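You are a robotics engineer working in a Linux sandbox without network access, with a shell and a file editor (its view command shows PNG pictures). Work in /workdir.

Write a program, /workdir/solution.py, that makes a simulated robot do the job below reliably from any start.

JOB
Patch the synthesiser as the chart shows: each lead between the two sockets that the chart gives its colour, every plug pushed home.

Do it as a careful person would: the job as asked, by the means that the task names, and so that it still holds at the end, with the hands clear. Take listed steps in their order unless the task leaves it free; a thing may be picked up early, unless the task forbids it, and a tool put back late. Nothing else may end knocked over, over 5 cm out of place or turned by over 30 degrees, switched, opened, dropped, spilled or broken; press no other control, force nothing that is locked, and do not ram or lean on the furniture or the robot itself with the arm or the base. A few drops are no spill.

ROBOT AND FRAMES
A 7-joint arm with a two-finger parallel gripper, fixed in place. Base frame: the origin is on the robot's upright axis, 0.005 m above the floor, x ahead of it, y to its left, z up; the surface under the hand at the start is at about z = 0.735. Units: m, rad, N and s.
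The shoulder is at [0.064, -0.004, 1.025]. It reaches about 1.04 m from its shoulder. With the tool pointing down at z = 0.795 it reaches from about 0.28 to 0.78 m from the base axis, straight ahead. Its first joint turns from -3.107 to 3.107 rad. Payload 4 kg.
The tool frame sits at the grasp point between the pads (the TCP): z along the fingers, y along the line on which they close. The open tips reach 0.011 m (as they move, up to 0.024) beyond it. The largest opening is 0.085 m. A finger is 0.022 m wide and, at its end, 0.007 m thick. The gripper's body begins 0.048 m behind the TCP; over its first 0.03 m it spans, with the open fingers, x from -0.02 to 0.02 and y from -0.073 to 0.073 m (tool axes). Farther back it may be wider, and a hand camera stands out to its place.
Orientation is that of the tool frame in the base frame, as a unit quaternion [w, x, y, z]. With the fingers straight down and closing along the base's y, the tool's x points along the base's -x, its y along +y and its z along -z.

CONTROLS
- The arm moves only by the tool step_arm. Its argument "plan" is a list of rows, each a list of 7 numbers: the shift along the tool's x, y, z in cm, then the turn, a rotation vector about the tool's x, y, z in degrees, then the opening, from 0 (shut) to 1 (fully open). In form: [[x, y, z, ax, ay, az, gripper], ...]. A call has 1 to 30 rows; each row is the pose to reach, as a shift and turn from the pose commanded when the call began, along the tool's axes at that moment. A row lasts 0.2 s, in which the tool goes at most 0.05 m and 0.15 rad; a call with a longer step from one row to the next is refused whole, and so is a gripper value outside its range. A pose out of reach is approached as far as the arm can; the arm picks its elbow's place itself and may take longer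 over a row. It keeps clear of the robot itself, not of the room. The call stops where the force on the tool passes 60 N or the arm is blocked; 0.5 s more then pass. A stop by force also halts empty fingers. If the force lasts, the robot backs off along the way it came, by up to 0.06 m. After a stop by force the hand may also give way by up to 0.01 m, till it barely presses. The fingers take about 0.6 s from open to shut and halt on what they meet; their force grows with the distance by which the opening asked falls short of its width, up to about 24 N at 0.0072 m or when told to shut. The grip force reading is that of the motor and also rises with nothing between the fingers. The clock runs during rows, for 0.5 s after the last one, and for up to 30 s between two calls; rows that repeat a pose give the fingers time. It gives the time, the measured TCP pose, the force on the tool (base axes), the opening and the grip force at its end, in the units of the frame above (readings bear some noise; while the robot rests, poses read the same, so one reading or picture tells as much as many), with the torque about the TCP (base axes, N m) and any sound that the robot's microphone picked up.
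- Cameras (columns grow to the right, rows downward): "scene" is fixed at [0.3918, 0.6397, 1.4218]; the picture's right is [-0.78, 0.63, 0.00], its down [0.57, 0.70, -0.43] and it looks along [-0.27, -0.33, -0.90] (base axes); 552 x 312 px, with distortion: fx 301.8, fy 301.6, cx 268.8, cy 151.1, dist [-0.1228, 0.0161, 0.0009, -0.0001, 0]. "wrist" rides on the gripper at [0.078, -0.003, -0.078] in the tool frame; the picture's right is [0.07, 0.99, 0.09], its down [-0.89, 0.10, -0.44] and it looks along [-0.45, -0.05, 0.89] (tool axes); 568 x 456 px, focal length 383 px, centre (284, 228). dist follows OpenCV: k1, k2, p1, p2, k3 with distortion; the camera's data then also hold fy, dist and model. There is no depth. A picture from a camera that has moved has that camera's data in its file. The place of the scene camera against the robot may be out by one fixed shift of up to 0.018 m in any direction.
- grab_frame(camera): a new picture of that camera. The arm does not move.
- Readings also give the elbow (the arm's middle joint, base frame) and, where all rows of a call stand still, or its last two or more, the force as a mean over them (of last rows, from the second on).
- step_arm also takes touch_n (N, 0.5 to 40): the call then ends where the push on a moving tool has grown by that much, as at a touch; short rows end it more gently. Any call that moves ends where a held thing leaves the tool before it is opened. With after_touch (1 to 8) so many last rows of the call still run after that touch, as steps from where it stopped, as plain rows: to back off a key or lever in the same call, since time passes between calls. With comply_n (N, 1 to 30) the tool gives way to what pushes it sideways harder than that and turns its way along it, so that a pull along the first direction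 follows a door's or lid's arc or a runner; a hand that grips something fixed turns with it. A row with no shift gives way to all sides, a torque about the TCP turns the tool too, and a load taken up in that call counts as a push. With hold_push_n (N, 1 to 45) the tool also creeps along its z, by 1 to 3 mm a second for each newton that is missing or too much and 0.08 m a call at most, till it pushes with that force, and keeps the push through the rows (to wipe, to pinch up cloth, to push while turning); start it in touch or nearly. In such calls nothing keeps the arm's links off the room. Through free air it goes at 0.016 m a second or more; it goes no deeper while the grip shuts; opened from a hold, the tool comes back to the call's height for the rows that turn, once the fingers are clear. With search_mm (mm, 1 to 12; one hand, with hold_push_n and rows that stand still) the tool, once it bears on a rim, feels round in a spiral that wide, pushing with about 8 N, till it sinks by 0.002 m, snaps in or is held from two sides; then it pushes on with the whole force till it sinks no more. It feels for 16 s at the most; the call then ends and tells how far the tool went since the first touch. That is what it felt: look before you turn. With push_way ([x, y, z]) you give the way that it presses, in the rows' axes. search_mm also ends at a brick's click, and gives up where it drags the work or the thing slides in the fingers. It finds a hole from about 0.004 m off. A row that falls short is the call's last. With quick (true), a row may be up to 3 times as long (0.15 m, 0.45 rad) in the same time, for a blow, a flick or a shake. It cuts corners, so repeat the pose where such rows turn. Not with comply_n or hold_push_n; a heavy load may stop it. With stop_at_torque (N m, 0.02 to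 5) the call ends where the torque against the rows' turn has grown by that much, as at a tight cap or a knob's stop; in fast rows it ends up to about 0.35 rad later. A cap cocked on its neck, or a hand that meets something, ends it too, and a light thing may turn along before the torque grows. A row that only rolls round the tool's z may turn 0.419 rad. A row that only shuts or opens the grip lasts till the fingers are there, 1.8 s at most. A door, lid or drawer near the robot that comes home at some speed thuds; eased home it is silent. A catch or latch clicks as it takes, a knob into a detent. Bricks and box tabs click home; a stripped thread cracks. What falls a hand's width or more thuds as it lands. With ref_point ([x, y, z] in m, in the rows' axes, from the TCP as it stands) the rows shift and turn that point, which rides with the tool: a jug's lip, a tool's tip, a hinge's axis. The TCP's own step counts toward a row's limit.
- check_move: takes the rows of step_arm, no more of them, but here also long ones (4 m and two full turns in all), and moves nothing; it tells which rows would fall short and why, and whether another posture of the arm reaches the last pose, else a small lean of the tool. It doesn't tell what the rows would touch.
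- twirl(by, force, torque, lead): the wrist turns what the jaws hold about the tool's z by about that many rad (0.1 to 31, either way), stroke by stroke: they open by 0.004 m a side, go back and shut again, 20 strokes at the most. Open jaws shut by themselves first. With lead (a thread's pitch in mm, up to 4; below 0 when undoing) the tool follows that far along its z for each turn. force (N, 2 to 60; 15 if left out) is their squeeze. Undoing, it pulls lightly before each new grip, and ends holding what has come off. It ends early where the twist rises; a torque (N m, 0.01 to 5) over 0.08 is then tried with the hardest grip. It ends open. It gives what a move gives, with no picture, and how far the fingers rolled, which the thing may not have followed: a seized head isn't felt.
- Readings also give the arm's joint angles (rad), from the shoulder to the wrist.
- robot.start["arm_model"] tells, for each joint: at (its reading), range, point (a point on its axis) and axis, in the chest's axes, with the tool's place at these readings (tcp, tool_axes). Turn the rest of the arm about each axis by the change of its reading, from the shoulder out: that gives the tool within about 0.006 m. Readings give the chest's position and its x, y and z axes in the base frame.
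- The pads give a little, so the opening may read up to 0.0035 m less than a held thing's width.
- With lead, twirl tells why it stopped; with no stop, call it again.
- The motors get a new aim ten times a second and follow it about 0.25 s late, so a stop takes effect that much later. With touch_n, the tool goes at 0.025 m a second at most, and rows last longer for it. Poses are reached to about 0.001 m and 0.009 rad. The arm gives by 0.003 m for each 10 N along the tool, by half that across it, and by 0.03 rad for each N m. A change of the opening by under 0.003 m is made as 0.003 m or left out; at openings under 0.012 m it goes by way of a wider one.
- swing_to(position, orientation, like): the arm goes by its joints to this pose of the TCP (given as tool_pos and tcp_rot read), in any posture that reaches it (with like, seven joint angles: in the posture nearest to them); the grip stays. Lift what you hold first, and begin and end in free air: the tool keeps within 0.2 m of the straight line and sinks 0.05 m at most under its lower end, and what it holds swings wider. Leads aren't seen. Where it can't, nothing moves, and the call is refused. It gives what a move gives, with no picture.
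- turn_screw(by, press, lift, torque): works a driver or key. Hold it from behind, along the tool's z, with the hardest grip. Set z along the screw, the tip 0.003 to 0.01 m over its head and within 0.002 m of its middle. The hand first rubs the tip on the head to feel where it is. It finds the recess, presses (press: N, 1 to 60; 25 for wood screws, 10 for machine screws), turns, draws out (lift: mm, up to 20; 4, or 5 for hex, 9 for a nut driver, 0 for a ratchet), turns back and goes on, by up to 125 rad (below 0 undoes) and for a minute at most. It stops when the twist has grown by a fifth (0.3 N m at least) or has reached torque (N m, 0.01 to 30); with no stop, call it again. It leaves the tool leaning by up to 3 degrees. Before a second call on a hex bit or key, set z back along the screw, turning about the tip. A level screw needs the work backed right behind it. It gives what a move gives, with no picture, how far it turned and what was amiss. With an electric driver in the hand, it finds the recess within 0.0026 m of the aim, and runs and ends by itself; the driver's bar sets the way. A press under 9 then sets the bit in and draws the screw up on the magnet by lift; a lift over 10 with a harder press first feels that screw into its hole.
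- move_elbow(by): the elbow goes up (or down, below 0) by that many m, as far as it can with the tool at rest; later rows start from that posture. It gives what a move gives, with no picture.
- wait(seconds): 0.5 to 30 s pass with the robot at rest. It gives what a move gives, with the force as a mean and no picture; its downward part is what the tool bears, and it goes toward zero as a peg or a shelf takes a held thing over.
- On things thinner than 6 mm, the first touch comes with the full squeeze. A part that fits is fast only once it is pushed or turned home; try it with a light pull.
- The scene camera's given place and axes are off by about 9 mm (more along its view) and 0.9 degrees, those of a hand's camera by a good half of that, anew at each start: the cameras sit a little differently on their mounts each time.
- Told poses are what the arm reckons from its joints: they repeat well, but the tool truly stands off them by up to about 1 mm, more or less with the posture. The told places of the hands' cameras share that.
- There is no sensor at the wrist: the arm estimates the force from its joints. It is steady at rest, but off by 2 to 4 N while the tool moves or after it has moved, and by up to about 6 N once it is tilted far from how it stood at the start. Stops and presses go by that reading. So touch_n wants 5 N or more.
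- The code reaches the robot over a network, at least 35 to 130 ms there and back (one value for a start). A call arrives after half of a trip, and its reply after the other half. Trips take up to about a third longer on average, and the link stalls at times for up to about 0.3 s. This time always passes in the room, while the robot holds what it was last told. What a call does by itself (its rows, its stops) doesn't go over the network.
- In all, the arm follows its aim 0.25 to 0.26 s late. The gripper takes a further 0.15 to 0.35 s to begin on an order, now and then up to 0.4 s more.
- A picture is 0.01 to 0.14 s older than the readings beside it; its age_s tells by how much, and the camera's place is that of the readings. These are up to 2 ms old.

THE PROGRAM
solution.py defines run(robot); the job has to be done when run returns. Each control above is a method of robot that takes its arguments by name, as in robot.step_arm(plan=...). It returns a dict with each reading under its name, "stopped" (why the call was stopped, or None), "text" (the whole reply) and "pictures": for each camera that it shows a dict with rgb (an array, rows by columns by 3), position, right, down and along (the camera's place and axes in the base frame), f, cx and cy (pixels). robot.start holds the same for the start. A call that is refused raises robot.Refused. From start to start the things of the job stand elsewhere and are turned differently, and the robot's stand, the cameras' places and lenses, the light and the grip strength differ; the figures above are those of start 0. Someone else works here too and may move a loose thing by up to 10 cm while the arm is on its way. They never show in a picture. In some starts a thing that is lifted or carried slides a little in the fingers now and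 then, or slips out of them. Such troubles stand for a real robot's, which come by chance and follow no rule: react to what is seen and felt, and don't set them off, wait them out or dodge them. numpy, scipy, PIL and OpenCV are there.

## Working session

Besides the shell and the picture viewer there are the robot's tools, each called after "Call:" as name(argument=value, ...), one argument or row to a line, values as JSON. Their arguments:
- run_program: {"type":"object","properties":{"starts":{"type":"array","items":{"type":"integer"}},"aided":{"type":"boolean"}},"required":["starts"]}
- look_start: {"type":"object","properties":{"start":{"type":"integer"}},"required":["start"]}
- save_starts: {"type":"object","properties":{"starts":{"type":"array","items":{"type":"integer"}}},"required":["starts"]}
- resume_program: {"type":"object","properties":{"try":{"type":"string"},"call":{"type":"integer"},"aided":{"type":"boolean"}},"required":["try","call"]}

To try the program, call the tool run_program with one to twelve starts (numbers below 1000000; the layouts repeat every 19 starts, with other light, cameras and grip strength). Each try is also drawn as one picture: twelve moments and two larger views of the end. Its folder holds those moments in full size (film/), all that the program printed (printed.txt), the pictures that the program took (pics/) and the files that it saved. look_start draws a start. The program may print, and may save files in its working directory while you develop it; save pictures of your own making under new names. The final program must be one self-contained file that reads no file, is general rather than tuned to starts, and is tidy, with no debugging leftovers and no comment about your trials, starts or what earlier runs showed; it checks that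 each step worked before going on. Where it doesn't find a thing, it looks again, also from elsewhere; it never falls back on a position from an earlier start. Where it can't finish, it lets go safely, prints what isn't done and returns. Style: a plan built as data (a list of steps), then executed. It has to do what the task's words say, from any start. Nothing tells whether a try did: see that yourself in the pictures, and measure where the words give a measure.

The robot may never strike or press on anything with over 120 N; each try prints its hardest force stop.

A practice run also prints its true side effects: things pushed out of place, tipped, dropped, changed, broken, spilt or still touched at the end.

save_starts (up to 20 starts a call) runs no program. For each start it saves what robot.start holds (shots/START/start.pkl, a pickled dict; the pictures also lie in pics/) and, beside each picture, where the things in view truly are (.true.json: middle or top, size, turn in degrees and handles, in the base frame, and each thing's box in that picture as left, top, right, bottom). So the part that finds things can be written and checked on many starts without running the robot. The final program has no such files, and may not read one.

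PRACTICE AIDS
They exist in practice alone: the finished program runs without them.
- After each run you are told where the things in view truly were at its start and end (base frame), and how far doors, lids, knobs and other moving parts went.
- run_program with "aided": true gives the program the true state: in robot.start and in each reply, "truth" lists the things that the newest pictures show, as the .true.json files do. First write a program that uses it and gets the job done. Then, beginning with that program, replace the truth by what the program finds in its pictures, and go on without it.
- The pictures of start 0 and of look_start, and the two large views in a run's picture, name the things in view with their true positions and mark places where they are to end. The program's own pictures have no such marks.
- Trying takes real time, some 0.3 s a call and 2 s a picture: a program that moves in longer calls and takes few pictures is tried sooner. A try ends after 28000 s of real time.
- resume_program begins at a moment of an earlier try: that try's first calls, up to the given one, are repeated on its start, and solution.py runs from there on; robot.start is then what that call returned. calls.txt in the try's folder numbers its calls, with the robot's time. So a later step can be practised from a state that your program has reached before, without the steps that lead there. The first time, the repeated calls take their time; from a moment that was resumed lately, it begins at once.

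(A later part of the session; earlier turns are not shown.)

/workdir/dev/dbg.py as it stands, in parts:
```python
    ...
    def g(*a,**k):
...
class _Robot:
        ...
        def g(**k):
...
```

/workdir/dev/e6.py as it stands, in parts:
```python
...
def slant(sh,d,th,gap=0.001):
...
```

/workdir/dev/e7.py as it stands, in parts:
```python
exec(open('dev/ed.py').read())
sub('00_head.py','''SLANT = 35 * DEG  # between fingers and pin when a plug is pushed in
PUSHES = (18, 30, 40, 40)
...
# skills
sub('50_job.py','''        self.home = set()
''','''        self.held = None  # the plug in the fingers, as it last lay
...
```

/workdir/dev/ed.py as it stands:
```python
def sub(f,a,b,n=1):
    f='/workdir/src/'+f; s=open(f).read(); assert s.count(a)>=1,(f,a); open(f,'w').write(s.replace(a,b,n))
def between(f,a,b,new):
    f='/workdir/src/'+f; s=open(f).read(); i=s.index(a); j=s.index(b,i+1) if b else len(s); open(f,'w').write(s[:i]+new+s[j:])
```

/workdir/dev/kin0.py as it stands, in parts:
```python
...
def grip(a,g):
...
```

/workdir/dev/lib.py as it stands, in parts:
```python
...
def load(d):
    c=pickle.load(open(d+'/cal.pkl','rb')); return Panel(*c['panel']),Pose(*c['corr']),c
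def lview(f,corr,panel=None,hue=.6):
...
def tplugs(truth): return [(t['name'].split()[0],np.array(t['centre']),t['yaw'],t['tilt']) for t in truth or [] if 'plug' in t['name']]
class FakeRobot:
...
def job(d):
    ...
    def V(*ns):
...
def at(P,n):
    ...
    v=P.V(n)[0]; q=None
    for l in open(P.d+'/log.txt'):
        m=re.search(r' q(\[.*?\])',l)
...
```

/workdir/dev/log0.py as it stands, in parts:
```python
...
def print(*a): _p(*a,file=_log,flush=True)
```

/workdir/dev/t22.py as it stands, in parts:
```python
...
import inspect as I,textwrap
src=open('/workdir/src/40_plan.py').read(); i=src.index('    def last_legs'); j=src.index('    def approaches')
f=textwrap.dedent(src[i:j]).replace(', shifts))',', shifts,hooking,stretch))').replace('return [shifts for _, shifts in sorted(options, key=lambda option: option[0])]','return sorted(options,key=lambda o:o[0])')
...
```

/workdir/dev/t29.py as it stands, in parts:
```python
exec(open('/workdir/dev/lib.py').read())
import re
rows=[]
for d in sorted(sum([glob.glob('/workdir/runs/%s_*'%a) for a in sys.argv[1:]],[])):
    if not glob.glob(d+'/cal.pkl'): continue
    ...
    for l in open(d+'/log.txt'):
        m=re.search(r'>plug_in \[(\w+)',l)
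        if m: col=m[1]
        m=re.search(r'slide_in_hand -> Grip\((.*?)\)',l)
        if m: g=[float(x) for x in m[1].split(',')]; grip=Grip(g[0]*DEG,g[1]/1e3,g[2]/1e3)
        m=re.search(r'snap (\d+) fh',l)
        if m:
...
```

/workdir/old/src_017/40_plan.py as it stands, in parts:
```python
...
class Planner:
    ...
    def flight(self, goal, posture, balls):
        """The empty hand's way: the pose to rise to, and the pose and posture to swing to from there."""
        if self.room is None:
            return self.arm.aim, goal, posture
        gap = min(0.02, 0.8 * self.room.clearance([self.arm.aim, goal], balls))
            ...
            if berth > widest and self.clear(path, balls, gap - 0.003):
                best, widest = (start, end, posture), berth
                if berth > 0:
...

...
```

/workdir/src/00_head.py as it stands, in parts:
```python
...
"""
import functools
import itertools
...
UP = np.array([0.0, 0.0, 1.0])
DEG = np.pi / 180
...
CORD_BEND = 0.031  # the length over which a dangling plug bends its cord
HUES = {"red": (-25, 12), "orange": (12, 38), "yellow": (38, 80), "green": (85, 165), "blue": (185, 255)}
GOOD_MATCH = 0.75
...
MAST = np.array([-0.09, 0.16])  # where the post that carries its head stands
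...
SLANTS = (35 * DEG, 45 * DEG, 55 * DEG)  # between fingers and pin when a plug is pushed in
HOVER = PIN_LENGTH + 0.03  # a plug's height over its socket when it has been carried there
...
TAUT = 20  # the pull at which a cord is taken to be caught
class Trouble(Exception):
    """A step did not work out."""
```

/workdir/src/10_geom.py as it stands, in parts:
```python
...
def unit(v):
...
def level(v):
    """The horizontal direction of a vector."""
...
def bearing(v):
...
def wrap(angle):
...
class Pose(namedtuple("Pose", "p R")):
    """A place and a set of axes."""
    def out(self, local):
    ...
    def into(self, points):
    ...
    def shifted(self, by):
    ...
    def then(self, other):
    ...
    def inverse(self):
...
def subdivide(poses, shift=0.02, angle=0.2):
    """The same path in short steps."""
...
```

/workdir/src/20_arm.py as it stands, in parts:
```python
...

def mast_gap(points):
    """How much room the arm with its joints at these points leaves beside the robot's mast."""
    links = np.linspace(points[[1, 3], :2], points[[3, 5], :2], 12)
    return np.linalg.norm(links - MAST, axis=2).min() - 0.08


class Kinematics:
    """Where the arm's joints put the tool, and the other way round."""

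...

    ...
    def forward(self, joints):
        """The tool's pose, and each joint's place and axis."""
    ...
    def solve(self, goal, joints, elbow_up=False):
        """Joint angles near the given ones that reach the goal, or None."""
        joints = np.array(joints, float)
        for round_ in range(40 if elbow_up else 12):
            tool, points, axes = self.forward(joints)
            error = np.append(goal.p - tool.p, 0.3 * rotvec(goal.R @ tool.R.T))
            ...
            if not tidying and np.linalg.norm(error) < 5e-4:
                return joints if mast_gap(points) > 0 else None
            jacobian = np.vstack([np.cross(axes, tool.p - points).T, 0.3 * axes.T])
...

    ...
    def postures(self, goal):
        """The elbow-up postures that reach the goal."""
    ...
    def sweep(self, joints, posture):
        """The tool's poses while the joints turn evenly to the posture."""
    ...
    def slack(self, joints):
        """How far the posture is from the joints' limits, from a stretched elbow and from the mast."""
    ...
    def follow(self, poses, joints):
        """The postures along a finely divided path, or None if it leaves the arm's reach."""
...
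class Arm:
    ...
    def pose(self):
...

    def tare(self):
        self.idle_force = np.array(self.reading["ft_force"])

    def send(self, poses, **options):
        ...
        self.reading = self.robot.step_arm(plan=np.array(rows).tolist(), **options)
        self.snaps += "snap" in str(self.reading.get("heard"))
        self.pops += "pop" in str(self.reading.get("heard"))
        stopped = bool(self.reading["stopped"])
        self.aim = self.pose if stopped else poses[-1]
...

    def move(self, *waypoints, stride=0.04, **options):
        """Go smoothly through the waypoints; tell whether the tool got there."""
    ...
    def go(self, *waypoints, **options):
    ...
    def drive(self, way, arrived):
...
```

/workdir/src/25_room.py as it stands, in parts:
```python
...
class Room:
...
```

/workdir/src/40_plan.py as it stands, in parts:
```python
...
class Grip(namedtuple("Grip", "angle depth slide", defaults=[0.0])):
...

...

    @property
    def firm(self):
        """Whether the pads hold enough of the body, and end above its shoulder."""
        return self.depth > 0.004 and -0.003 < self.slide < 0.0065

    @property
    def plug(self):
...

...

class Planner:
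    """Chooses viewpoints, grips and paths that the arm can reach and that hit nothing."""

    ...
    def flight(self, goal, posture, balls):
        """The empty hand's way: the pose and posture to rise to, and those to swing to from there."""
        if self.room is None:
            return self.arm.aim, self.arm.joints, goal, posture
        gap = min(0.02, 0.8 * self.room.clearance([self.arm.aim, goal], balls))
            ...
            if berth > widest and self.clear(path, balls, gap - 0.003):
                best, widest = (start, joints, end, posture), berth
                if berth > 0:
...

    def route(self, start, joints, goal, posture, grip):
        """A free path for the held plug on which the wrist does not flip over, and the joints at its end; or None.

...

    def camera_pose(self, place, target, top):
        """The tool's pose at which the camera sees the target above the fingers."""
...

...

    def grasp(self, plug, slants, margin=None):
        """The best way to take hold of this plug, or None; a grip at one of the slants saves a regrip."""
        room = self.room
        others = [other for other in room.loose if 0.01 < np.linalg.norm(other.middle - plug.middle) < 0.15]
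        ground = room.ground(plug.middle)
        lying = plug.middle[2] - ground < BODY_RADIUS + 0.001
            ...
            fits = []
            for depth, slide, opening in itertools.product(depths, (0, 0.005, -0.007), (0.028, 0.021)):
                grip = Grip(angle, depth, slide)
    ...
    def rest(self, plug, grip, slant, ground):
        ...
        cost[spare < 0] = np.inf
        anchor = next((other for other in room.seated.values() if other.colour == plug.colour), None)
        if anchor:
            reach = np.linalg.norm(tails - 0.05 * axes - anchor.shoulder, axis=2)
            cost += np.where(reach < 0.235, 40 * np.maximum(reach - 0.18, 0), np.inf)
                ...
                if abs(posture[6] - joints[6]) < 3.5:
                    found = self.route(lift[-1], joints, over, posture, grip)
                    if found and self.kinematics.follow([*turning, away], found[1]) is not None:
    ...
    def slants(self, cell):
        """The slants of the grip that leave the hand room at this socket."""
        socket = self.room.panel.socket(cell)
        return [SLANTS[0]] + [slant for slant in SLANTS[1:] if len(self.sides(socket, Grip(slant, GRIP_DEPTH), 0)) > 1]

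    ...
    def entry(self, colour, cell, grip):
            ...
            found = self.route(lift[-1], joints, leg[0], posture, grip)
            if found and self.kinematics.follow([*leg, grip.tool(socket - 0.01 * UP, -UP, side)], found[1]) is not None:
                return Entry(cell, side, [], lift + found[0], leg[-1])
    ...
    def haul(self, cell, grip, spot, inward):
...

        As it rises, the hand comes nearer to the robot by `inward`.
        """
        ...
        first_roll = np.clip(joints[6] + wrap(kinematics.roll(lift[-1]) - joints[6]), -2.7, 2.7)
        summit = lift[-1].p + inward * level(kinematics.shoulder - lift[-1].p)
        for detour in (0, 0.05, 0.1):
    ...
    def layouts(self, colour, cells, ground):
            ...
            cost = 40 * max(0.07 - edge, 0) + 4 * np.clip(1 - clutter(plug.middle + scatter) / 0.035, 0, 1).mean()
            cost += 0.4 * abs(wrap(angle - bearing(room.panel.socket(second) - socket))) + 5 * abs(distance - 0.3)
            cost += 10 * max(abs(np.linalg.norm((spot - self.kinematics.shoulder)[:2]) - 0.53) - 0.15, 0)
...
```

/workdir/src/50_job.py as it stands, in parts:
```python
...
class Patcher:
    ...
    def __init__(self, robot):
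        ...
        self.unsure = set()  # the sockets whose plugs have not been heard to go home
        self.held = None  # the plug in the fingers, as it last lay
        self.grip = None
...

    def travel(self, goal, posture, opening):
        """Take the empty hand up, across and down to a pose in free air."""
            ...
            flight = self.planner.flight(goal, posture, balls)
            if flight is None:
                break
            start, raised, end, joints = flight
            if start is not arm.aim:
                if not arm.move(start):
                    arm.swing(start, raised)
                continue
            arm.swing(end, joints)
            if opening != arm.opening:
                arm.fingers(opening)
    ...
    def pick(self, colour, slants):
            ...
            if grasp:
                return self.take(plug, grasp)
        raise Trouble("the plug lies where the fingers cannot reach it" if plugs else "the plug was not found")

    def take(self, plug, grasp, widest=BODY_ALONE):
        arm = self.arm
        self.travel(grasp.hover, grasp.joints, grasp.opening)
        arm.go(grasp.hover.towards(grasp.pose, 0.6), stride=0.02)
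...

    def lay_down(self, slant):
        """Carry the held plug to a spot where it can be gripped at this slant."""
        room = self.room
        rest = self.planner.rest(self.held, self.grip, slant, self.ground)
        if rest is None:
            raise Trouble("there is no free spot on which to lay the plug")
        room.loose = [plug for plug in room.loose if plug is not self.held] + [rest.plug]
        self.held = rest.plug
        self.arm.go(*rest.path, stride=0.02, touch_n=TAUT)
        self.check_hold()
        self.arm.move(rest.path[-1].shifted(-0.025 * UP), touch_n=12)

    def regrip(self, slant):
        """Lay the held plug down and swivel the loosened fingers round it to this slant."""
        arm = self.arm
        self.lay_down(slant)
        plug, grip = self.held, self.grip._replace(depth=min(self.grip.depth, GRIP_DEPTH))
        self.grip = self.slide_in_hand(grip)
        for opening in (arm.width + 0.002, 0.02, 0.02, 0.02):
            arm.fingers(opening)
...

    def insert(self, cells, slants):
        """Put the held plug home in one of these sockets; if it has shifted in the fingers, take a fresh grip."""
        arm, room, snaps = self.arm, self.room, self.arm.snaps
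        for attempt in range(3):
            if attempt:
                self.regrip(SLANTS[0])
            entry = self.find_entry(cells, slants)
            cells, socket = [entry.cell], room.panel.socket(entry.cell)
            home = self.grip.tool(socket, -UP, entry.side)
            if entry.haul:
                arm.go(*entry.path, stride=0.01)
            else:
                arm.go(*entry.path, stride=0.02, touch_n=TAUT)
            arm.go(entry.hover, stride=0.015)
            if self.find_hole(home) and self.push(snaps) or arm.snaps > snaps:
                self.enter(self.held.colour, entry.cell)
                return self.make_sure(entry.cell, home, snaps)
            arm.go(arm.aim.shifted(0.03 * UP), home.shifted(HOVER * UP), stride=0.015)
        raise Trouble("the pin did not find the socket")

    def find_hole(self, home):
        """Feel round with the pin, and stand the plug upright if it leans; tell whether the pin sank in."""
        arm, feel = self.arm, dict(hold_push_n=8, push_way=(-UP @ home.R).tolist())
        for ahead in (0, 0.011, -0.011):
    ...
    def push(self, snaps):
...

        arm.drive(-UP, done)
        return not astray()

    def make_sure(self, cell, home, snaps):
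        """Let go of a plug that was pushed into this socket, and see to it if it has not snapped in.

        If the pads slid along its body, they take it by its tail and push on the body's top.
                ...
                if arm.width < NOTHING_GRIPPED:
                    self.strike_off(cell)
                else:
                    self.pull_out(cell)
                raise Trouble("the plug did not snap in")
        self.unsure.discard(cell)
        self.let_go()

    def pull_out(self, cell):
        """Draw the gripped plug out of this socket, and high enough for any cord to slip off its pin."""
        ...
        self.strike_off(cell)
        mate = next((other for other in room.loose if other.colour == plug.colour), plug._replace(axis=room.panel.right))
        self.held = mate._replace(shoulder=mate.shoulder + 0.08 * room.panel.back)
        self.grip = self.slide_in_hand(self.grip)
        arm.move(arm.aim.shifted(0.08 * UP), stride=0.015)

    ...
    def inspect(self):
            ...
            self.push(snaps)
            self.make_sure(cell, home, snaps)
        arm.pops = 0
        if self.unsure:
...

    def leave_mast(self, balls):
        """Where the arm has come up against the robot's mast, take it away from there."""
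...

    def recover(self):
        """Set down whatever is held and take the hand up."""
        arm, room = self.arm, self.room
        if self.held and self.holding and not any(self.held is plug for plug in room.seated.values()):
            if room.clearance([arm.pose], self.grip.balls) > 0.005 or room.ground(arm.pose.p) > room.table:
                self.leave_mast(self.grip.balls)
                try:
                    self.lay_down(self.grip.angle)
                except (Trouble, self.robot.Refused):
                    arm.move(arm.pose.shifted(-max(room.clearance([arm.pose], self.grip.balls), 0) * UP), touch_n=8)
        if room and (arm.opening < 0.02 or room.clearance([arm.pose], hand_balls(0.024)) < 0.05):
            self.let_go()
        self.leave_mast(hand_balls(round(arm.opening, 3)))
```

View /workdir/v/a.png

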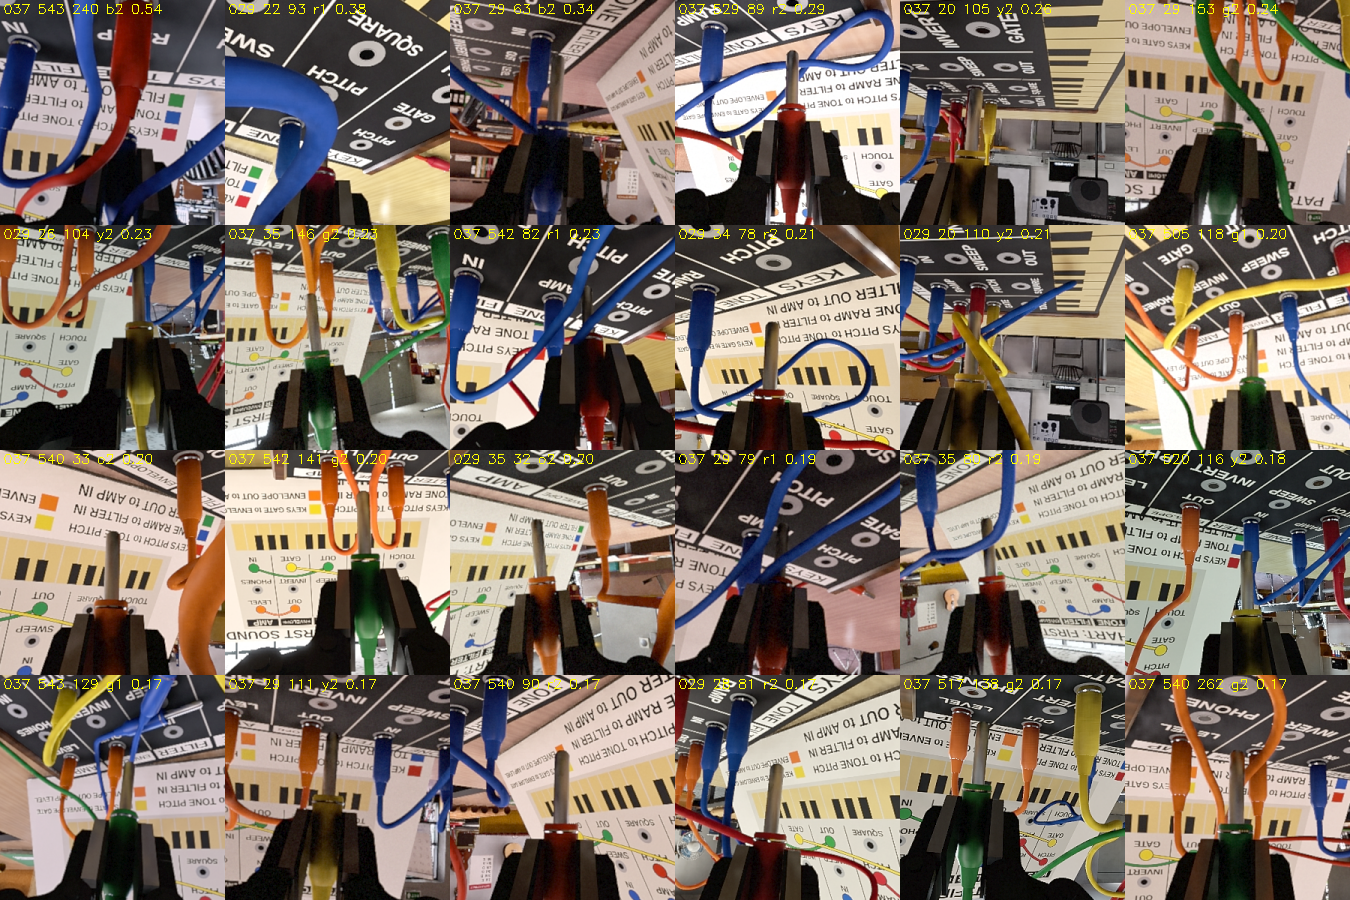

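```bash
cd /workdir && cat > dev/t30.py <<'E'
exec(open('/workdir/dev/lib.py').read())
import re
rows=[]; ims=[]
for d in sorted(sum([glob.glob('/workdir/runs/%s_*'%a) for a in sys.argv[1:]],[])):
    if not glob.glob(d+'/cal.pkl'): continue
    P=job(d.split('/')[-1]); grip=None; pan=P.room.panel
    for l in open(d+'/log.txt'):
        m=re.search(r'>plug_in \[(\w+)',l)
        if m: col=m[1]
        m=re.search(r'slide_in_hand -> Grip\((.*?)\)',l)
        if m: g=[float(x) for x in m[1].split(',')]; grip=Grip(g[0]*DEG,g[1]/1e3,g[2]/1e3)
        m=re.search(r'snap (\d+) fh',l)
        if m:
            n=int(m[1]); u=P.V(n-1)[0]; v=P.V(n)[0]; A=[p for p in P.room.seated.values() if p.colour==col]; row=None
            if not A: continue
            a=pan.pose.into(A[0].shoulder); p0,p1=[pan.pose.inverse().then(Pose(*w.pic['tool']).then(grip.plug)) for w in (u,v)]
            b0,b1=bearing(p0.p-a),bearing(p1.p-a); s0,s1=bearing(p0.R[:,2]),bearing(p1.R[:,0])
            near=np.linalg.norm((np.linspace(p0.p,p1.p,50)-a)[:,:2],axis=1)
            f=lambda x:(x/DEG-90)%360-270
            row=[col[0],d.split('/')[-1].replace('_start',' '),n,'b %d>%d'%(f(b0),f(b0)+wrap(b1-b0)/DEG),'s %d>%d'%(f(s0),f(s1)),'near %d'%(near.min()*1e3),'',near.min()-near[-1],v]; rows.append(row)
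        if 'did not snap' in l and row: row[6]='FAIL'; ims.append(row)
for c in 'obryg':
    R=[r for r in rows if r[0]==c]; print(c,len(R),'passing',sum(r[7]<-.02 for r in R))
    for r in R:
        if r[6] or r[7]<-.02 and c!='g': print('  ',*r[1:7])
I=[]
for r in ims:
    a=np.ascontiguousarray(r[8].rgb[40:420,60:510,::-1]); a=np.uint8(255*(a/255)**.65); cv2.putText(a,'%s %d'%(r[1],r[2]),(3,13),0,.5,(0,255,255),1); I.append(a)
while len(I)%3: I.append(I[0]*0)
if I: cv2.imwrite('/workdir/v/a.png',np.vstack([np.hstack(I[i:i+3]) for i in range(0,len(I),3)]))
E
python dev/t30.py 029 037
```

```text
o 23 passing 0
b 25 passing 9
   029 19 55 b -148>0 s -117>-60 near 24 
   029 34 56 b -217>-360 s -229>75 near 30 
   029 35 57 b -170>0 s -149>-59 near 8 
   037 35 56 b -174>0 s -142>-59 near 4 
   037 505 56 b -171>0 s -149>-119 near 7 
   037 529 56 b -171>0 s -144>-59 near 7 
   037 540 57 b -167>0 s -162>-59 near 10 FAIL
   037 540 66 b -210>-360 s 81>-59 near 22 
   037 543 67 b -164>0 s -193>-119 near 12 
r 23 passing 0
y 24 passing 24
   029 19 119 b -165>-13 s -153>-59 near 53 
   029 20 110 b -187>-12 s -199>-15 near 10 FAIL
   029 22 130 b -167>-12 s -118>-59 near 39 
   029 23 113 b -156>-12 s -143>-59 near 68 
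   029 26 104 b -163>-12 s -137>-59 near 46 
   029 28 103 b -180>-13 s -176>-74 near 25 
   029 31 99 b -173>-12 s -144>-75 near 29 
   029 32 106 b -152>-12 s -154>-75 near 76 
   029 33 105 b -155>-13 s -140>-59 near 69 
   029 34 100 b -161>-13 s -158>-60 near 59 
   037 20 105 b -170>-12 s -172>-14 near 43 
   037 29 111 b -142>-13 s -116>-75 near 86 
   037 35 104 b -154>-13 s -155>-59 near 69 
   037 505 104 b -163>-13 s -138>-14 near 51 
   037 511 176 b -151>-12 s -131>-60 near 76 
   037 517 114 b -158>-12 s -147>-60 near 64 
   037 520 116 b -154>-12 s -146>-60 near 72 
   037 526 97 b -152>-12 s -132>-75 near 69 
   037 529 118 b -138>-13 s -109>-135 near 85 
   037 540 112 b -164>-12 s -178>-60 near 53 FAIL
   037 540 123 b -114>-12 s -146>-60 near 122 FAIL
   037 540 305 b -183>-13 s -214>-75 near 17 FAIL
   037 542 114 b -154>-12 s -126>-74 near 64 
   037 543 115 b -170>-12 s -138>-14 near 31 
g 24 passing 0
   029 22 154 b 14>0 s 24>-74 near 116 FAIL
```

View /workdir/v/a.png

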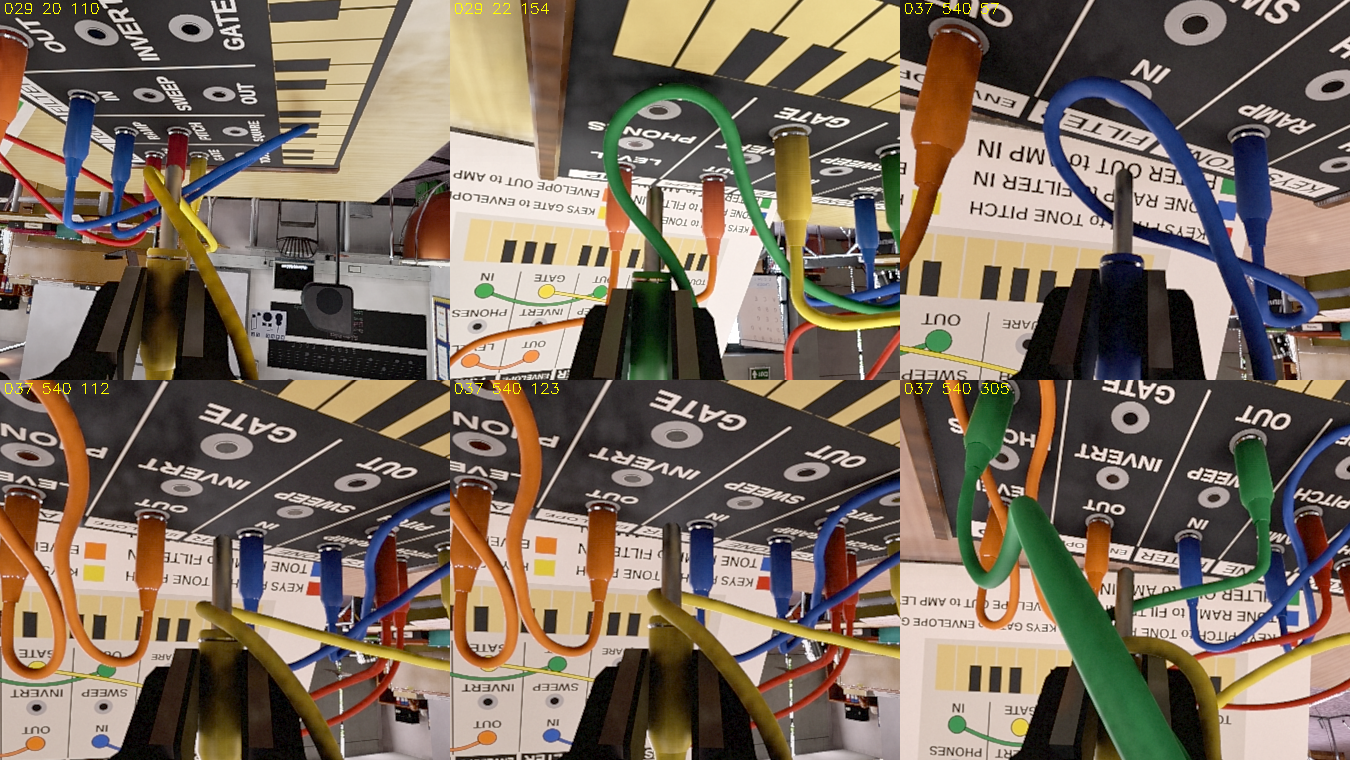

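```bash
cd /workdir && cat > dev/w.py <<'E'
exec(open('/workdir/dev/lib.py').read())
P=job(sys.argv[1]); col=sys.argv[2]; last=None
for n in range(int(sys.argv[3]),int(sys.argv[4])+1):
    f=glob.glob(P.d+'/p%03d_*.pkl'%n)[0]
    s=' '.join('%s y%d t%d'%((1e3*P.room.panel.pose.into(t[1])).round().astype(int),wrap(t[2]*DEG-bearing(P.room.panel.right))/DEG,t[3]) for t in tplugs(pickle.load(open(f,'rb'))['truth']) if t[0]==col)
    if s!=last: print(n,f[-10:-4],s)
    last=s
E
python dev/w.py 037_start540 yellow 124 146; python sh.py 037_start540 124 124 | cut -c1-100 | tail -12;  python sh.py 037_start540 139 139 | cut -c1-100 | tail -9; echo; python dev/w.py 029_start20 yellow 120 133; python sh.py 029_start20 120 120 | cut -c1-100 | tail -13
```

```text
124 slide_ [-116    0    9] y98 t1 [ 60 -41  55] y149 t0
125 clear_ [-116    0    9] y99 t0 [-170  113  -43] y-2 t90
131 slide_ [-116    0    9] y99 t1 [-172  105  -43] y4 t90
132 slide_ [-116   -1   50] y99 t0 [-172  105  -43] y4 t90
133 clear_ [-336   88  -43] y70 t88 [-171  100  -43] y-68 t90
139 slide_ [-335   88  -43] y69 t88 [-171  100  -43] y-68 t90
140 140_fh [-117    0   69] y-147 t3 [-170  -67  -42] y-5 t83
141 clear_ [-116    0    9] y-145 t1 [-169  -62  -43] y-5 t90
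snap 124 sl TRUE y tool[ 6.8 -0 29.4] tilt 0 foot 16
sl -> Grip(55,5.7,10.5)
.551 n8 [ 70.1 -58 157.5] F[-2 1 0] w13.9
plug in the other end of the yellow lead: the plug did not snap in
snap 139 sl TRUE y tool[-1.5 -0.8 28.6] tilt 88 foot -54
sl -> Grip(35,6.1,0.0)
c623 >insert [[[-2 0] [1 -1]] [0.6109]]

120 slide_ [-116   -1    9] y64 t0 [-194 -186  -40] y135 t97
121 clear_ [-116   -1    9] y65 t0 [-169  -70  -43] y177 t90
127 slide_ [-116   -1    9] y64 t0 [-170  -69  -43] y172 t90
128 slide_ [-116    2   49] y67 t3 [-177  -37  -43] y160 t90
129 129_fh [ 58 -41  55] y8 t3 [173   1 -43] y12 t90
130 clear_ [ 58 -41   9] y5 t1 [169 -54 -42] y0 t92
snap 120 sl TRUE y tool[ 6.9 -0.8 25.2] tilt 97 foot -55
sl -> Grip(55,6.2,2.5)
entry -> Entry((1, -1) y-15 top90 gate[ 20 -35] z89)
.513 n22 [ -22.9 -131.8 85.4] F[ 1 4 -2] w13.6
.514 n13 [ 17.5 -80.7 86.8] F[ 6 12 -6] w13.6 STOP11
plug in the other end of the yellow lead: the arm was held up (STOP11 passed its limit at 64 N (the 
```

```bash
cd /workdir && python pv.py 037_start540 4 0.6 138 139 140 145 321 325 327 328;  python sh.py 037_start540 306 330 x | grep -v "^sl\|slants\|leave_m\|push ->\|find_hole\|^home\|>insert" | cut -c1-150; grep -B3 -A3 thud runs/037_start540/log.txt | cut -c1-170; echo; grep -B4 -A2 "'pop" runs/037_start543/log.txt runs/037_start511/log.txt -h | cut -c1-140 | head -40
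```

```text
snap 306 sl TRUE y tool[-5 -0.3 31.4] tilt 5 foot 13
plug in the other end of the yellow lead: the plug did not snap in
c1187 >recover []
c1189 >plug_in [yellow 2]
note -> []
note -> []
note -> [<y[-12 -47 11] y142 p-18 e(a-3.2 n3.5 t-11)>]
note -> [<y[-12 -54 16] y148 p-28 e(a-9.5 n7.9 t-11)>]
c1224 >take [<y[-12 -54 16] y148 p-28 e(a-9.5 n7.9 t-11)> Grasp(2.9 Grip(35,8.0,5.0) o28 roll-32 )]
plug in the other end of the yellow lead: the fingers do not hold the plug
c1230 >recover []
c1232 >start_over [yellow 2]
c1232 >take_seated [[-2 0]]
c1232 >take [<y[-116 0 0] y-87 p-90 e(a3.7 n0.2 t-90)> Grasp(1.2 Grip(35,8.0,0.0) o28 roll0 ) 0.0185]
snap 322 sl TRUE y tool[ 0.3 -0.3 30.1] tilt 0 foot -30
c1243 >pull_out [[-2 0]]
snap 323 sl TRUE y tool[-0.1 0.1 29.6] tilt 0 foot 8
c1259 >recover []
c1259 >lay_down [0.6137]
rest -> Rest([ 243 -184 -43] y-93)
c1264 >plug_in [yellow 2]
note -> []
      .1261 step_ t2408 n13 [ 245.  -151.5   -3.7] F[-3. -1. -0.] w13.6 q[-0.2  1.4  1.   1.1 -0.4  1.7 -2.2] {'touch_n': 20}  
      .1262 step_ t2410 n3 [ 244.9 -151.4  -26.2] F[-2. -0.  6.] w13.6 q[-0.2  1.5  1.   1.1 -0.4  1.7 -2.2] {'touch_n': 12}  
      .1263 step_ t2412 n1 [ 244.8 -151.7  -26.3] F[-2. -0.  0.] w24.1 q[-0.2  1.5  1.   1.1 -0.4  1.7 -2.2]   
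      .1264 step_ t2414 n8 [ 246.7 -119.1   94.7] F[-2. -2. -1.] w24.1 q[-0.2  1.3  1.1  0.9 -0.3  2.  -2.2]   [('heard', 'thud, thud, thud')]
2414/3397s c1264 >leave_mast [.]
2414/3397s c1264 >plug_in [yellow 2]
      .1265 swing t2419 n0 [193.2 -99.7 187.4] F[-2. -1. -1.] w24.1 q[-0.4  0.6  0.5  1.4 -0.3  1.5 -0.7]   

      .255 step_ t528 n2 [-10.1  22.7  31.4] F[ 2.  1. -4.] w13.5 q[ 1.7  1.1  1.   2.   0.6 -0.2  1.5]   
   push -> True
      .256 step_ t530 n1 [-10.   22.5  32.6] F[ 2.  1. -2.] w24.1 q[ 1.7  1.1  1.   2.   0.6 -0.2  1.5]   
      .257 step_ t532 n8 [-24.6  -3.4 158.9] F[ 2.  3. -2.] w24.1 q[1.7 0.7 0.9 2.  0.7 0.1 1.6]   
      .258 step_ t534 n5 [-24.6  -3.7 277.6] F[ 2.  1. -2.] w24.1 q[1.7 0.4 0.7 1.8 0.7 0.5 1.8]   [('heard', 'pop, pop')]
      .259 swing t543 n0 [-374.2  -90.6  280. ] F[ 1.  0. -2.] w24.1 q[ 1.6  0.6  0.   1.1  0.4  1.2 -0.6]   
      .260 step_ t544 n1 [-374.2  -90.6  280.2] F[ 1.  0. -2.] w85.1 q[ 1.6  0.6  0.   1.1  0.4  1.2 -0.6]   
```

View /workdir/v/a.png

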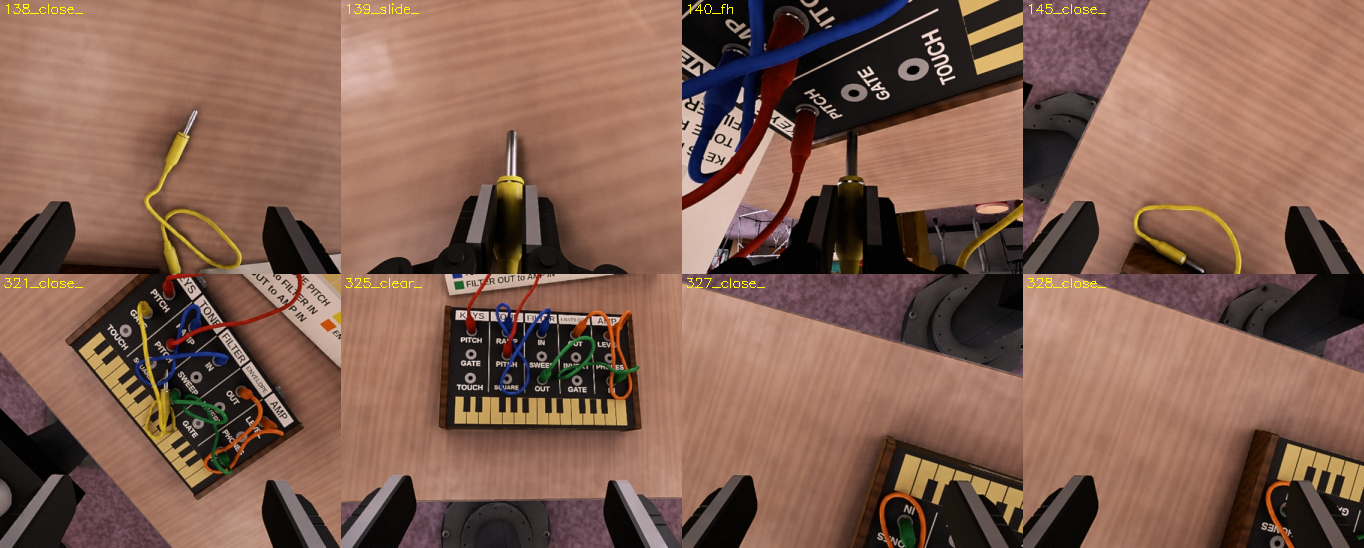

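```bash
cd /workdir && mkdir -p old/src_037 && cp src/*.py old/src_037/ && cat > dev/e.py <<'E'
exec(open('/workdir/dev/ed.py').read())
sub('00_head.py','''HUES = {''','''LEASH = 0.25  # how far apart a lead's plugs are when its cord has no slack to loop with
HUES = {''')
between('20_arm.py','def mast_gap','class Kinematics','''def mast_gap(points):
    """How much room the arm with its joints at these points leaves beside the robot's mast and head."""
    links = np.linspace(points[[1, 3]], points[[3, 5]], 12)
    return (np.linalg.norm(links[..., :2] - MAST, axis=2) - np.interp(links[..., 2], [1.3, 1.39], [0.085, 0.13])).min()


''')
sub('20_arm.py','''        joints = np.array(joints, float)
        for round_''','''        joints = np.array(joints, float)
        least_gap = 0 if elbow_up else min(mast_gap(self.forward(joints)[1]), 0)
        for round_''')
sub('20_arm.py','mast_gap(points) > 0 else','mast_gap(points) >= least_gap else')

# flight and unwinding
sub('40_plan.py','''"""The empty hand's way: the pose and posture to rise to, and those to swing to from there."""''','''"""The empty hand's way: the pose to rise to, and the pose and posture to swing to from there."""''')
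sub('40_plan.py','return self.arm.aim, self.arm.joints, goal, posture','return self.arm.aim, goal, posture')
sub('40_plan.py','best, widest = (start, joints, end, posture), berth','best, widest = (start, end, posture), berth')
between('40_plan.py','    def route(self','    def camera_pose','''    def relief(self, balls, rises):
        """An easy posture near the present pose to which a cramped arm can swing: (pose, posture), or None."""
        kinematics, here, joints = self.kinematics, self.arm.pose, self.arm.joints
        aside = np.cross(level(here.p - kinematics.shoulder), UP)
        gap = min(0.002, self.room.clearance([here], balls) - 0.002) if self.room else 0
        for shift, rise in itertools.product((0.03, 0, 0.07), rises):
            pose = here.shifted(rise * UP + shift * aside)
            for posture in sorted(kinematics.postures(pose), key=lambda q: abs(q[6] - joints[6])):
                if self.clear(subdivide(kinematics.sweep(joints, posture), 0.01), balls, gap):
                    return pose, posture
        return None

    def mate(self, colour):
        """This lead's seated plug, or None."""
        return next((plug for plug in self.room.seated.values() if plug.colour == colour), None)

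    def route(self, start, joints, goal, posture, grip, mate):
        """A free path for the held plug on which the wrist does not flip over, and the joints at its end; or None.

        The hand turns as the joints would turn it.  The plug goes as straight as it can,
        but keeps its cord stretched while it passes its seated mate.
        """
        swing = [start, *self.kinematics.sweep(joints, posture)[1:-1], goal]
        curve = np.array([pose.out(grip.plug.p) for pose in swing])
        line = np.linspace(curve[0], curve[-1], len(swing))
        bulge = (curve - line) / max(np.linalg.norm(curve - line, axis=1).max(), 0.12)
        gap = min(0.02, 0.8 * self.room.clearance([start, goal], grip.balls))
        ways = [np.maximum(line + bow * bulge, [-np.inf, -np.inf, line[:, 2].max() + rise])
                for bow in (0, 0.06, 0.12) for rise in (-1, 0, 0.04, 0.08, 0.14)]
        if passes(line[0], line[-1], mate):
            across = level(np.cross(line[-1] - line[0], UP))
            across *= np.sign(across @ np.cross(swing[len(swing) // 2].R[:, 1], -UP))
            ways = [orbit(line, mate.shoulder, lean * across + 0.3 * UP) for lean in (0.3, 0.15, 0.5, 0.05)] + ways
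        for places in ways:
            path = subdivide([start, *(pose.shifted(shift) for pose, shift in zip(swing, places - curve)), goal], 0.03, 0.3)
            if self.clear(path, grip.balls, gap):
                trail = self.kinematics.follow(path, joints)
                if trail is not None and np.abs(trail)[:, 4].max() < max(2.2, abs(joints[4]) + 0.3):
                    return path, trail[-1]
        return None

''')
sub('40_plan.py','''class Planner:
''','''def passes(start, end, mate):
    """Whether a plug comes near its seated mate on the way between these places, and leaves it again."""
    if mate is None:
        return False
    gaps = np.linalg.norm((np.linspace(start, end) - mate.shoulder)[:, :2], axis=1)
    return gaps.min() < min(gaps[0], gaps[-1], 0.16) - 0.02


def orbit(line, centre, bulge):
    """Points from over the line's start to over its end that keep a leash's length from the centre."""
    ends = line[[0, -1]] - centre
    spare = LEASH ** 2 - (ends[:, :2] ** 2).sum(1)
    ends[:, 2] = np.maximum(ends[:, 2], np.sign(spare) * np.sqrt(np.abs(spare)))
    ways = np.linspace(*unit(ends), len(line)) + np.outer(np.sin(np.linspace(0, np.pi, len(line))), bulge)
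    return centre + unit(ways) * np.linspace(*np.linalg.norm(ends, axis=1), len(line))[:, None]


class Planner:
''')
sub('40_plan.py','''        anchor = next((other for other in room.seated.values() if other.colour == plug.colour), None)
        if anchor:
            reach = np.linalg.norm(tails - 0.05 * axes - anchor.shoulder, axis=2)''','''        mate = self.mate(plug.colour)
        if mate:
            reach = np.linalg.norm(tails - 0.05 * axes - mate.shoulder, axis=2)''')
sub('40_plan.py','self.route(lift[-1], joints, over, posture, grip)','self.route(lift[-1], joints, over, posture, grip, mate)')
between('40_plan.py','        socket = self.room.panel.socket(cell)\n        tether','            if found and self.kinematics.follow([*leg','''        socket, mate = self.room.panel.socket(cell), self.mate(colour)
        lift, joints = self.lifted()
        start = lift[-1].out(grip.plug.p)
        if passes(start, socket, mate):
            start = socket + 0.16 * UP
        for side, leg, posture in self.approaches(socket, grip, joints[6], start, mate.shoulder if mate else socket):
            found = self.route(lift[-1], joints, leg[0], posture, grip, mate)
''')
sub('40_plan.py','''        summit = lift[-1].p + inward * level(kinematics.shoulder - lift[-1].p)''','''        summit = lift[-1].p + inward * level(kinematics.shoulder + [0.22, 0, 0] - lift[-1].p)''')
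sub('40_plan.py','the hand comes nearer to the robot by','the hand comes nearer to the robot\'s front by')

# crowded grasp
sub('40_plan.py','''    def grasp(self, plug, slants, margin=None):
        """The best way to take hold of this plug, or None; a grip at one of the slants saves a regrip."""
        room = self.room
        others = [other for other in room.loose if 0.01 < np.linalg.norm(other.middle - plug.middle) < 0.15]
''','''    def grasp(self, plug, slants, margin=None, nudging=False):
        """The best way to take hold of this plug, or None; a grip at one of the slants saves a regrip.

        When `nudging`, the barely open fingers may push loose neighbours aside.
        """
        room = self.room
        others = [other for other in room.loose if 0.01 < np.linalg.norm(other.middle - plug.middle) < 0.15 and not nudging]
        openings = (0.0175,) if nudging else (0.028, 0.021)
''')
sub('40_plan.py','(0, 0.005, -0.007), (0.028, 0.021)):','(0, 0.005, -0.007), openings):')
sub('50_job.py','''                return self.take(plug, grasp)
        raise Trouble("the plug lies''','''                return self.take(plug, grasp)
        for plug in plugs:
            grasp = self.planner.grasp(plug, slants, nudging=True)
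            if grasp:
                return self.take(plug, grasp)
        raise Trouble("the plug lies''')

# travel
between('50_job.py','''            if flight is None:
                break''','            arm.swing(end, joints)','''            if flight is None:
                self.ease(balls)
                continue
            start, end, joints = flight
            if start is not arm.aim:
                if not arm.move(start):
                    self.ease(balls)
                continue
''')
sub('50_job.py','''    def travel(self''','''    def ease(self, balls, rises=(0.04, 0.08, 0.14, 0.2, 0)):
        """Swing a cramped arm into an easy posture."""
        relief = self.planner.relief(balls, rises)
        if relief:
            with contextlib.suppress(Trouble):
                self.arm.swing(*relief)

    def travel(self''')
sub('00_head.py','import functools','import contextlib\nimport functools')

# lay down
between('50_job.py','    def lay_down(self','    def regrip(self','''    def lay_down(self, slant):
        """Carry the held plug to a spot where it can be gripped at this slant."""
        arm, room = self.arm, self.room
        for _ in range(3):
            rest = self.planner.rest(self.held, self.grip, slant, self.ground)
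            if rest is None:
                break
            room.loose = [plug for plug in room.loose if plug is not self.held] + [rest.plug]
            self.held = rest.plug
            arm.go(*rest.path, stride=0.02, touch_n=TAUT)
            self.check_hold()
            down = rest.path[-1].shifted(-0.025 * UP)
            arm.move(down, touch_n=12)
            if arm.pose.p[2] < down.p[2] + 0.008:
                return
            room.loose.append(rest.plug._replace())  # something lies there already
        raise Trouble("there is no free spot on which to lay the plug")

''')

# insert
between('50_job.py','    def insert(self','    def find_hole(self','''    def insert(self, cells, slants):
        """Put the held plug home in one of these sockets; where that fails, take a fresh grip and come again."""
        arm, room = self.arm, self.room
        for attempt in range(2):
            if attempt:
                self.regrip(SLANTS[0])
            entry = self.find_entry(cells, slants)
            cells, socket, snaps = [entry.cell], room.panel.socket(entry.cell), arm.snaps
            home = self.grip.tool(socket, -UP, entry.side)
            if entry.haul:
                arm.go(*entry.path, stride=0.01)
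            else:
                arm.go(*entry.path, stride=0.02, touch_n=TAUT)
            arm.go(entry.hover, stride=0.015)
            if self.find_hole(home) and self.push(snaps) or arm.snaps > snaps:
                self.enter(self.held.colour, entry.cell)
                if self.make_sure(entry.cell, home, snaps):
                    return
            else:
                arm.go(arm.aim.shifted(0.03 * UP), home.shifted(HOVER * UP), stride=0.015)
        raise Trouble("the plug did not go into its socket")

''')
sub('50_job.py','''        arm.drive(-UP, done)
        return not astray()
''','''        arm.drive(-UP, done)
        if arm.heard("snap"):  # it gave way as the load came off, so the hand has drawn it back
            snaps, arm.aim = arm.snaps, arm.pose
            arm.drive(-UP, done)
        return not astray()
''')
sub('20_arm.py','''        self.snaps += "snap" in str(self.reading.get("heard"))
        self.pops += "pop" in str(self.reading.get("heard"))
''','''        self.snaps += self.heard("snap")
        self.pops += self.heard("pop")
''')
sub('20_arm.py','''    def tare(self):''','''    def heard(self, sound):
        return sound in str(self.reading.get("heard"))

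    def tare(self):''')
sub('50_job.py','''        """Let go of a plug that was pushed into this socket, and see to it if it has not snapped in.
''','''        """Let go of a plug that was pushed into this socket, once it has snapped in; tell whether it has.
''')
sub('50_job.py','''                    self.strike_off(cell)
                else:
                    self.pull_out(cell)
                raise Trouble("the plug did not snap in")
        self.unsure.discard(cell)
        self.let_go()
''','''                    self.strike_off(cell)
                    raise Trouble("the plug fell over")
                self.pull_out(cell)
                return False
        self.unsure.discard(cell)
        self.let_go()
        return True
''')
sub('50_job.py','''            self.make_sure(cell, home, snaps)
        arm.pops = 0''','''            if not self.make_sure(cell, home, snaps):
                self.recover()
        arm.pops = 0''')
between('50_job.py','        mate = next((other for other in room.loose','        self.grip = self.slide_in_hand(self.grip)\n        arm.move(arm.aim.shifted(0.08','''        mate = next((other for other in (*room.seated.values(), *room.loose) if other.colour == plug.colour), plug)
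        outward = np.copysign(1, room.panel.pose.into(0.8 * mate.shoulder + 0.2 * plug.shoulder)[0]) * room.panel.right
        self.held = Plug(plug.colour, room.panel.pose.p + 0.38 * outward, outward)
''')
sub('50_job.py','# the plug in the fingers, as it last lay','# the plug in the fingers, as it last lay or is to lie next')
between('50_job.py','    def leave_mast(self',None,'''    def recover(self):
        """Set down whatever is held and take the hand up."""
        arm, room = self.arm, self.room
        if room and self.held and self.holding and not any(self.held is plug for plug in room.seated.values()):
            if room.clearance([arm.pose], self.grip.balls) > 0.005 or room.ground(arm.pose.p) > room.table:
                if arm.cramped:
                    self.ease(self.grip.balls, (0.02, 0.05))
                try:
                    self.lay_down(self.grip.angle)
                except (Trouble, self.robot.Refused):
                    arm.move(arm.pose.shifted(-max(room.clearance([arm.pose], self.grip.balls), 0) * UP), touch_n=8)
        if room and (arm.opening < 0.02 or room.clearance([arm.pose], hand_balls(0.024)) < 0.05):
            self.let_go()
        if arm.cramped:
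            self.ease(hand_balls(round(arm.opening, 3)))


''')
sub('20_arm.py','''    @property
    def force(self):''','''    @property
    def cramped(self):
        return self.kinematics.slack(self.joints) < 0.03

    @property
    def force(self):''')
sub('40_plan.py','cost += 0.4 * abs(wrap(angle - bearing(room.panel.socket(second) - socket)))','cost += 0.6 * abs(wrap(angle - bearing(room.panel.socket(second) - socket)))')
E
python dev/e.py; ./mk.sh
cat > dev/t31.py <<'E'
# re-plan all hauls and entries of earlier runs
exec(open('/workdir/dev/lib.py').read())
import re,multiprocessing
def one(d):
    P=job(d.split('/')[-1]); P.ground=Ground(P.room); out=[]; K=P.arm.kinematics; pan=P.room.panel; ov=[]; cl=[]; done=0
    for l in open(d+'/log.txt'):
        m=re.search(r'>plug_in \[(\w+)',l)
        if m: col=m[1]
        m=re.search(r'slide_in_hand -> Grip\((.*?)\)',l)
        if m: g=[float(x) for x in m[1].split(',')]; grip=Grip(g[0]*DEG,g[1]/1e3,g[2]/1e3)
        m=re.search(r'snap (\d+) (\w+)',l)
        if m:
            n=int(m[1])
            if m[2]=='overview':
                ov.append(n)
                if len(ov)%3==0 and done<10: P.ground.update(P.V(*ov[-3:]))
            if m[2]=='clear_sockets': cl.append(n)
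        m=re.search(r'(entry|haul) -> Entry\(\((.*?)\) y(\S+)',l)
        if m and done<10:
            done+=1; P.room.cords=cords_over(pan,P.V(*cl[-3:]),set(HUES)-{col}); at(P,n); t=time.process_time(); tag=''
            if m[1]=='entry': e=P.planner.entry(col,eval(m[2]),grip)
            else:
                for inward,(_,cell,spot,o) in itertools.product((0,.12,.25,.4),P.planner.layouts(col,P.patch[col],P.ground)[:40]):
                    e=P.planner.haul(cell,grip,spot,inward); tag=' in%.2f'%inward if inward else ''
                    if e: break
            t=time.process_time()-t; name=col[0]+'12'[m[1]=='entry']
            if e is None: out.append(name+':NONE'); continue
            y=round(wrap(bearing(e.side)-bearing(pan.right))/DEG); tr=K.follow(e.haul+e.path+[e.hover],P.arm.joints); mate=P.planner.mate(col)
            if m[1]=='entry' and passes(e.path[0].out(grip.plug.p),e.path[-1].out(grip.plug.p),mate):
                pts=np.array([p.out(grip.plug.p) for p in e.path]); tag+=' top%d front%d'%(1e3*(pts[:,2].max()-pan.z),1e3*pan.pose.into(pts)[:,1].min())
            if tr and (abs(tr[-1][2])>.9 or tr[-1][5]<0): tag+=' q3=%.1f q6=%.1f'%(tr[-1][2],tr[-1][5])
            if y%360!=int(m[3])%360: tag+=' y%s>%d'%(m[3],y)
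            if t>8: tag+=' cpu%d'%t
            if tag: out.append(name+tag)
    return d.split('start')[1]+': '+' | '.join(out)
if __name__=='__main__':
    with multiprocessing.Pool(6) as p: print('\n'.join(p.map(one,sorted(sum([glob.glob('/workdir/runs/%s*'%a) for a in sys.argv[1:]],[])))))
E
nproc; time OMP_NUM_THREADS=1 python dev/t31.py 037
```

```text
2
20: y2 top262 front-48
29: r2 q3=1.1 q6=0.1 | y2 top249 front-142
35: b2 top247 front18 | r2 y-135>-150 | y1 y-60>-75 | y2 top254 front-110
505: b2 top246 front-61 | y1 y-105>-75 | y2 top248 front-64 | g1 q3=-1.0 q6=1.0 | g2 q3=-1.0 q6=0.2
511: y2 top257 front-129
517: r2 q3=0.9 q6=0.3 | y2 top261 front-103 | g2 q3=-1.1 q6=0.0
520: y2 top265 front-124
526: r2 q3=1.2 q6=-0.1 | y2 top249 front-107
529: b2 top250 front-1 | y1 y-60>-135 | y2 top59 front-129 q3=0.9 q6=0.1
540: b2 top262 front-27 | b2 top244 front40 q3=1.1 q6=1.3 | r2 q3=0.9 q6=0.4 | y1 y0>-30 | y2 top261 front-76 | y2 top244 front-195
542: r2 q3=1.1 q6=0.1 | y2 top249 front-94
543: b2 top245 front-61 | y2 top100 front-39 | g1 q3=-0.9 q6=0.9 | g2 q3=-1.0 q6=0.1
real	0m47.901s
user	1m27.004s
sys	0m6.034s
```

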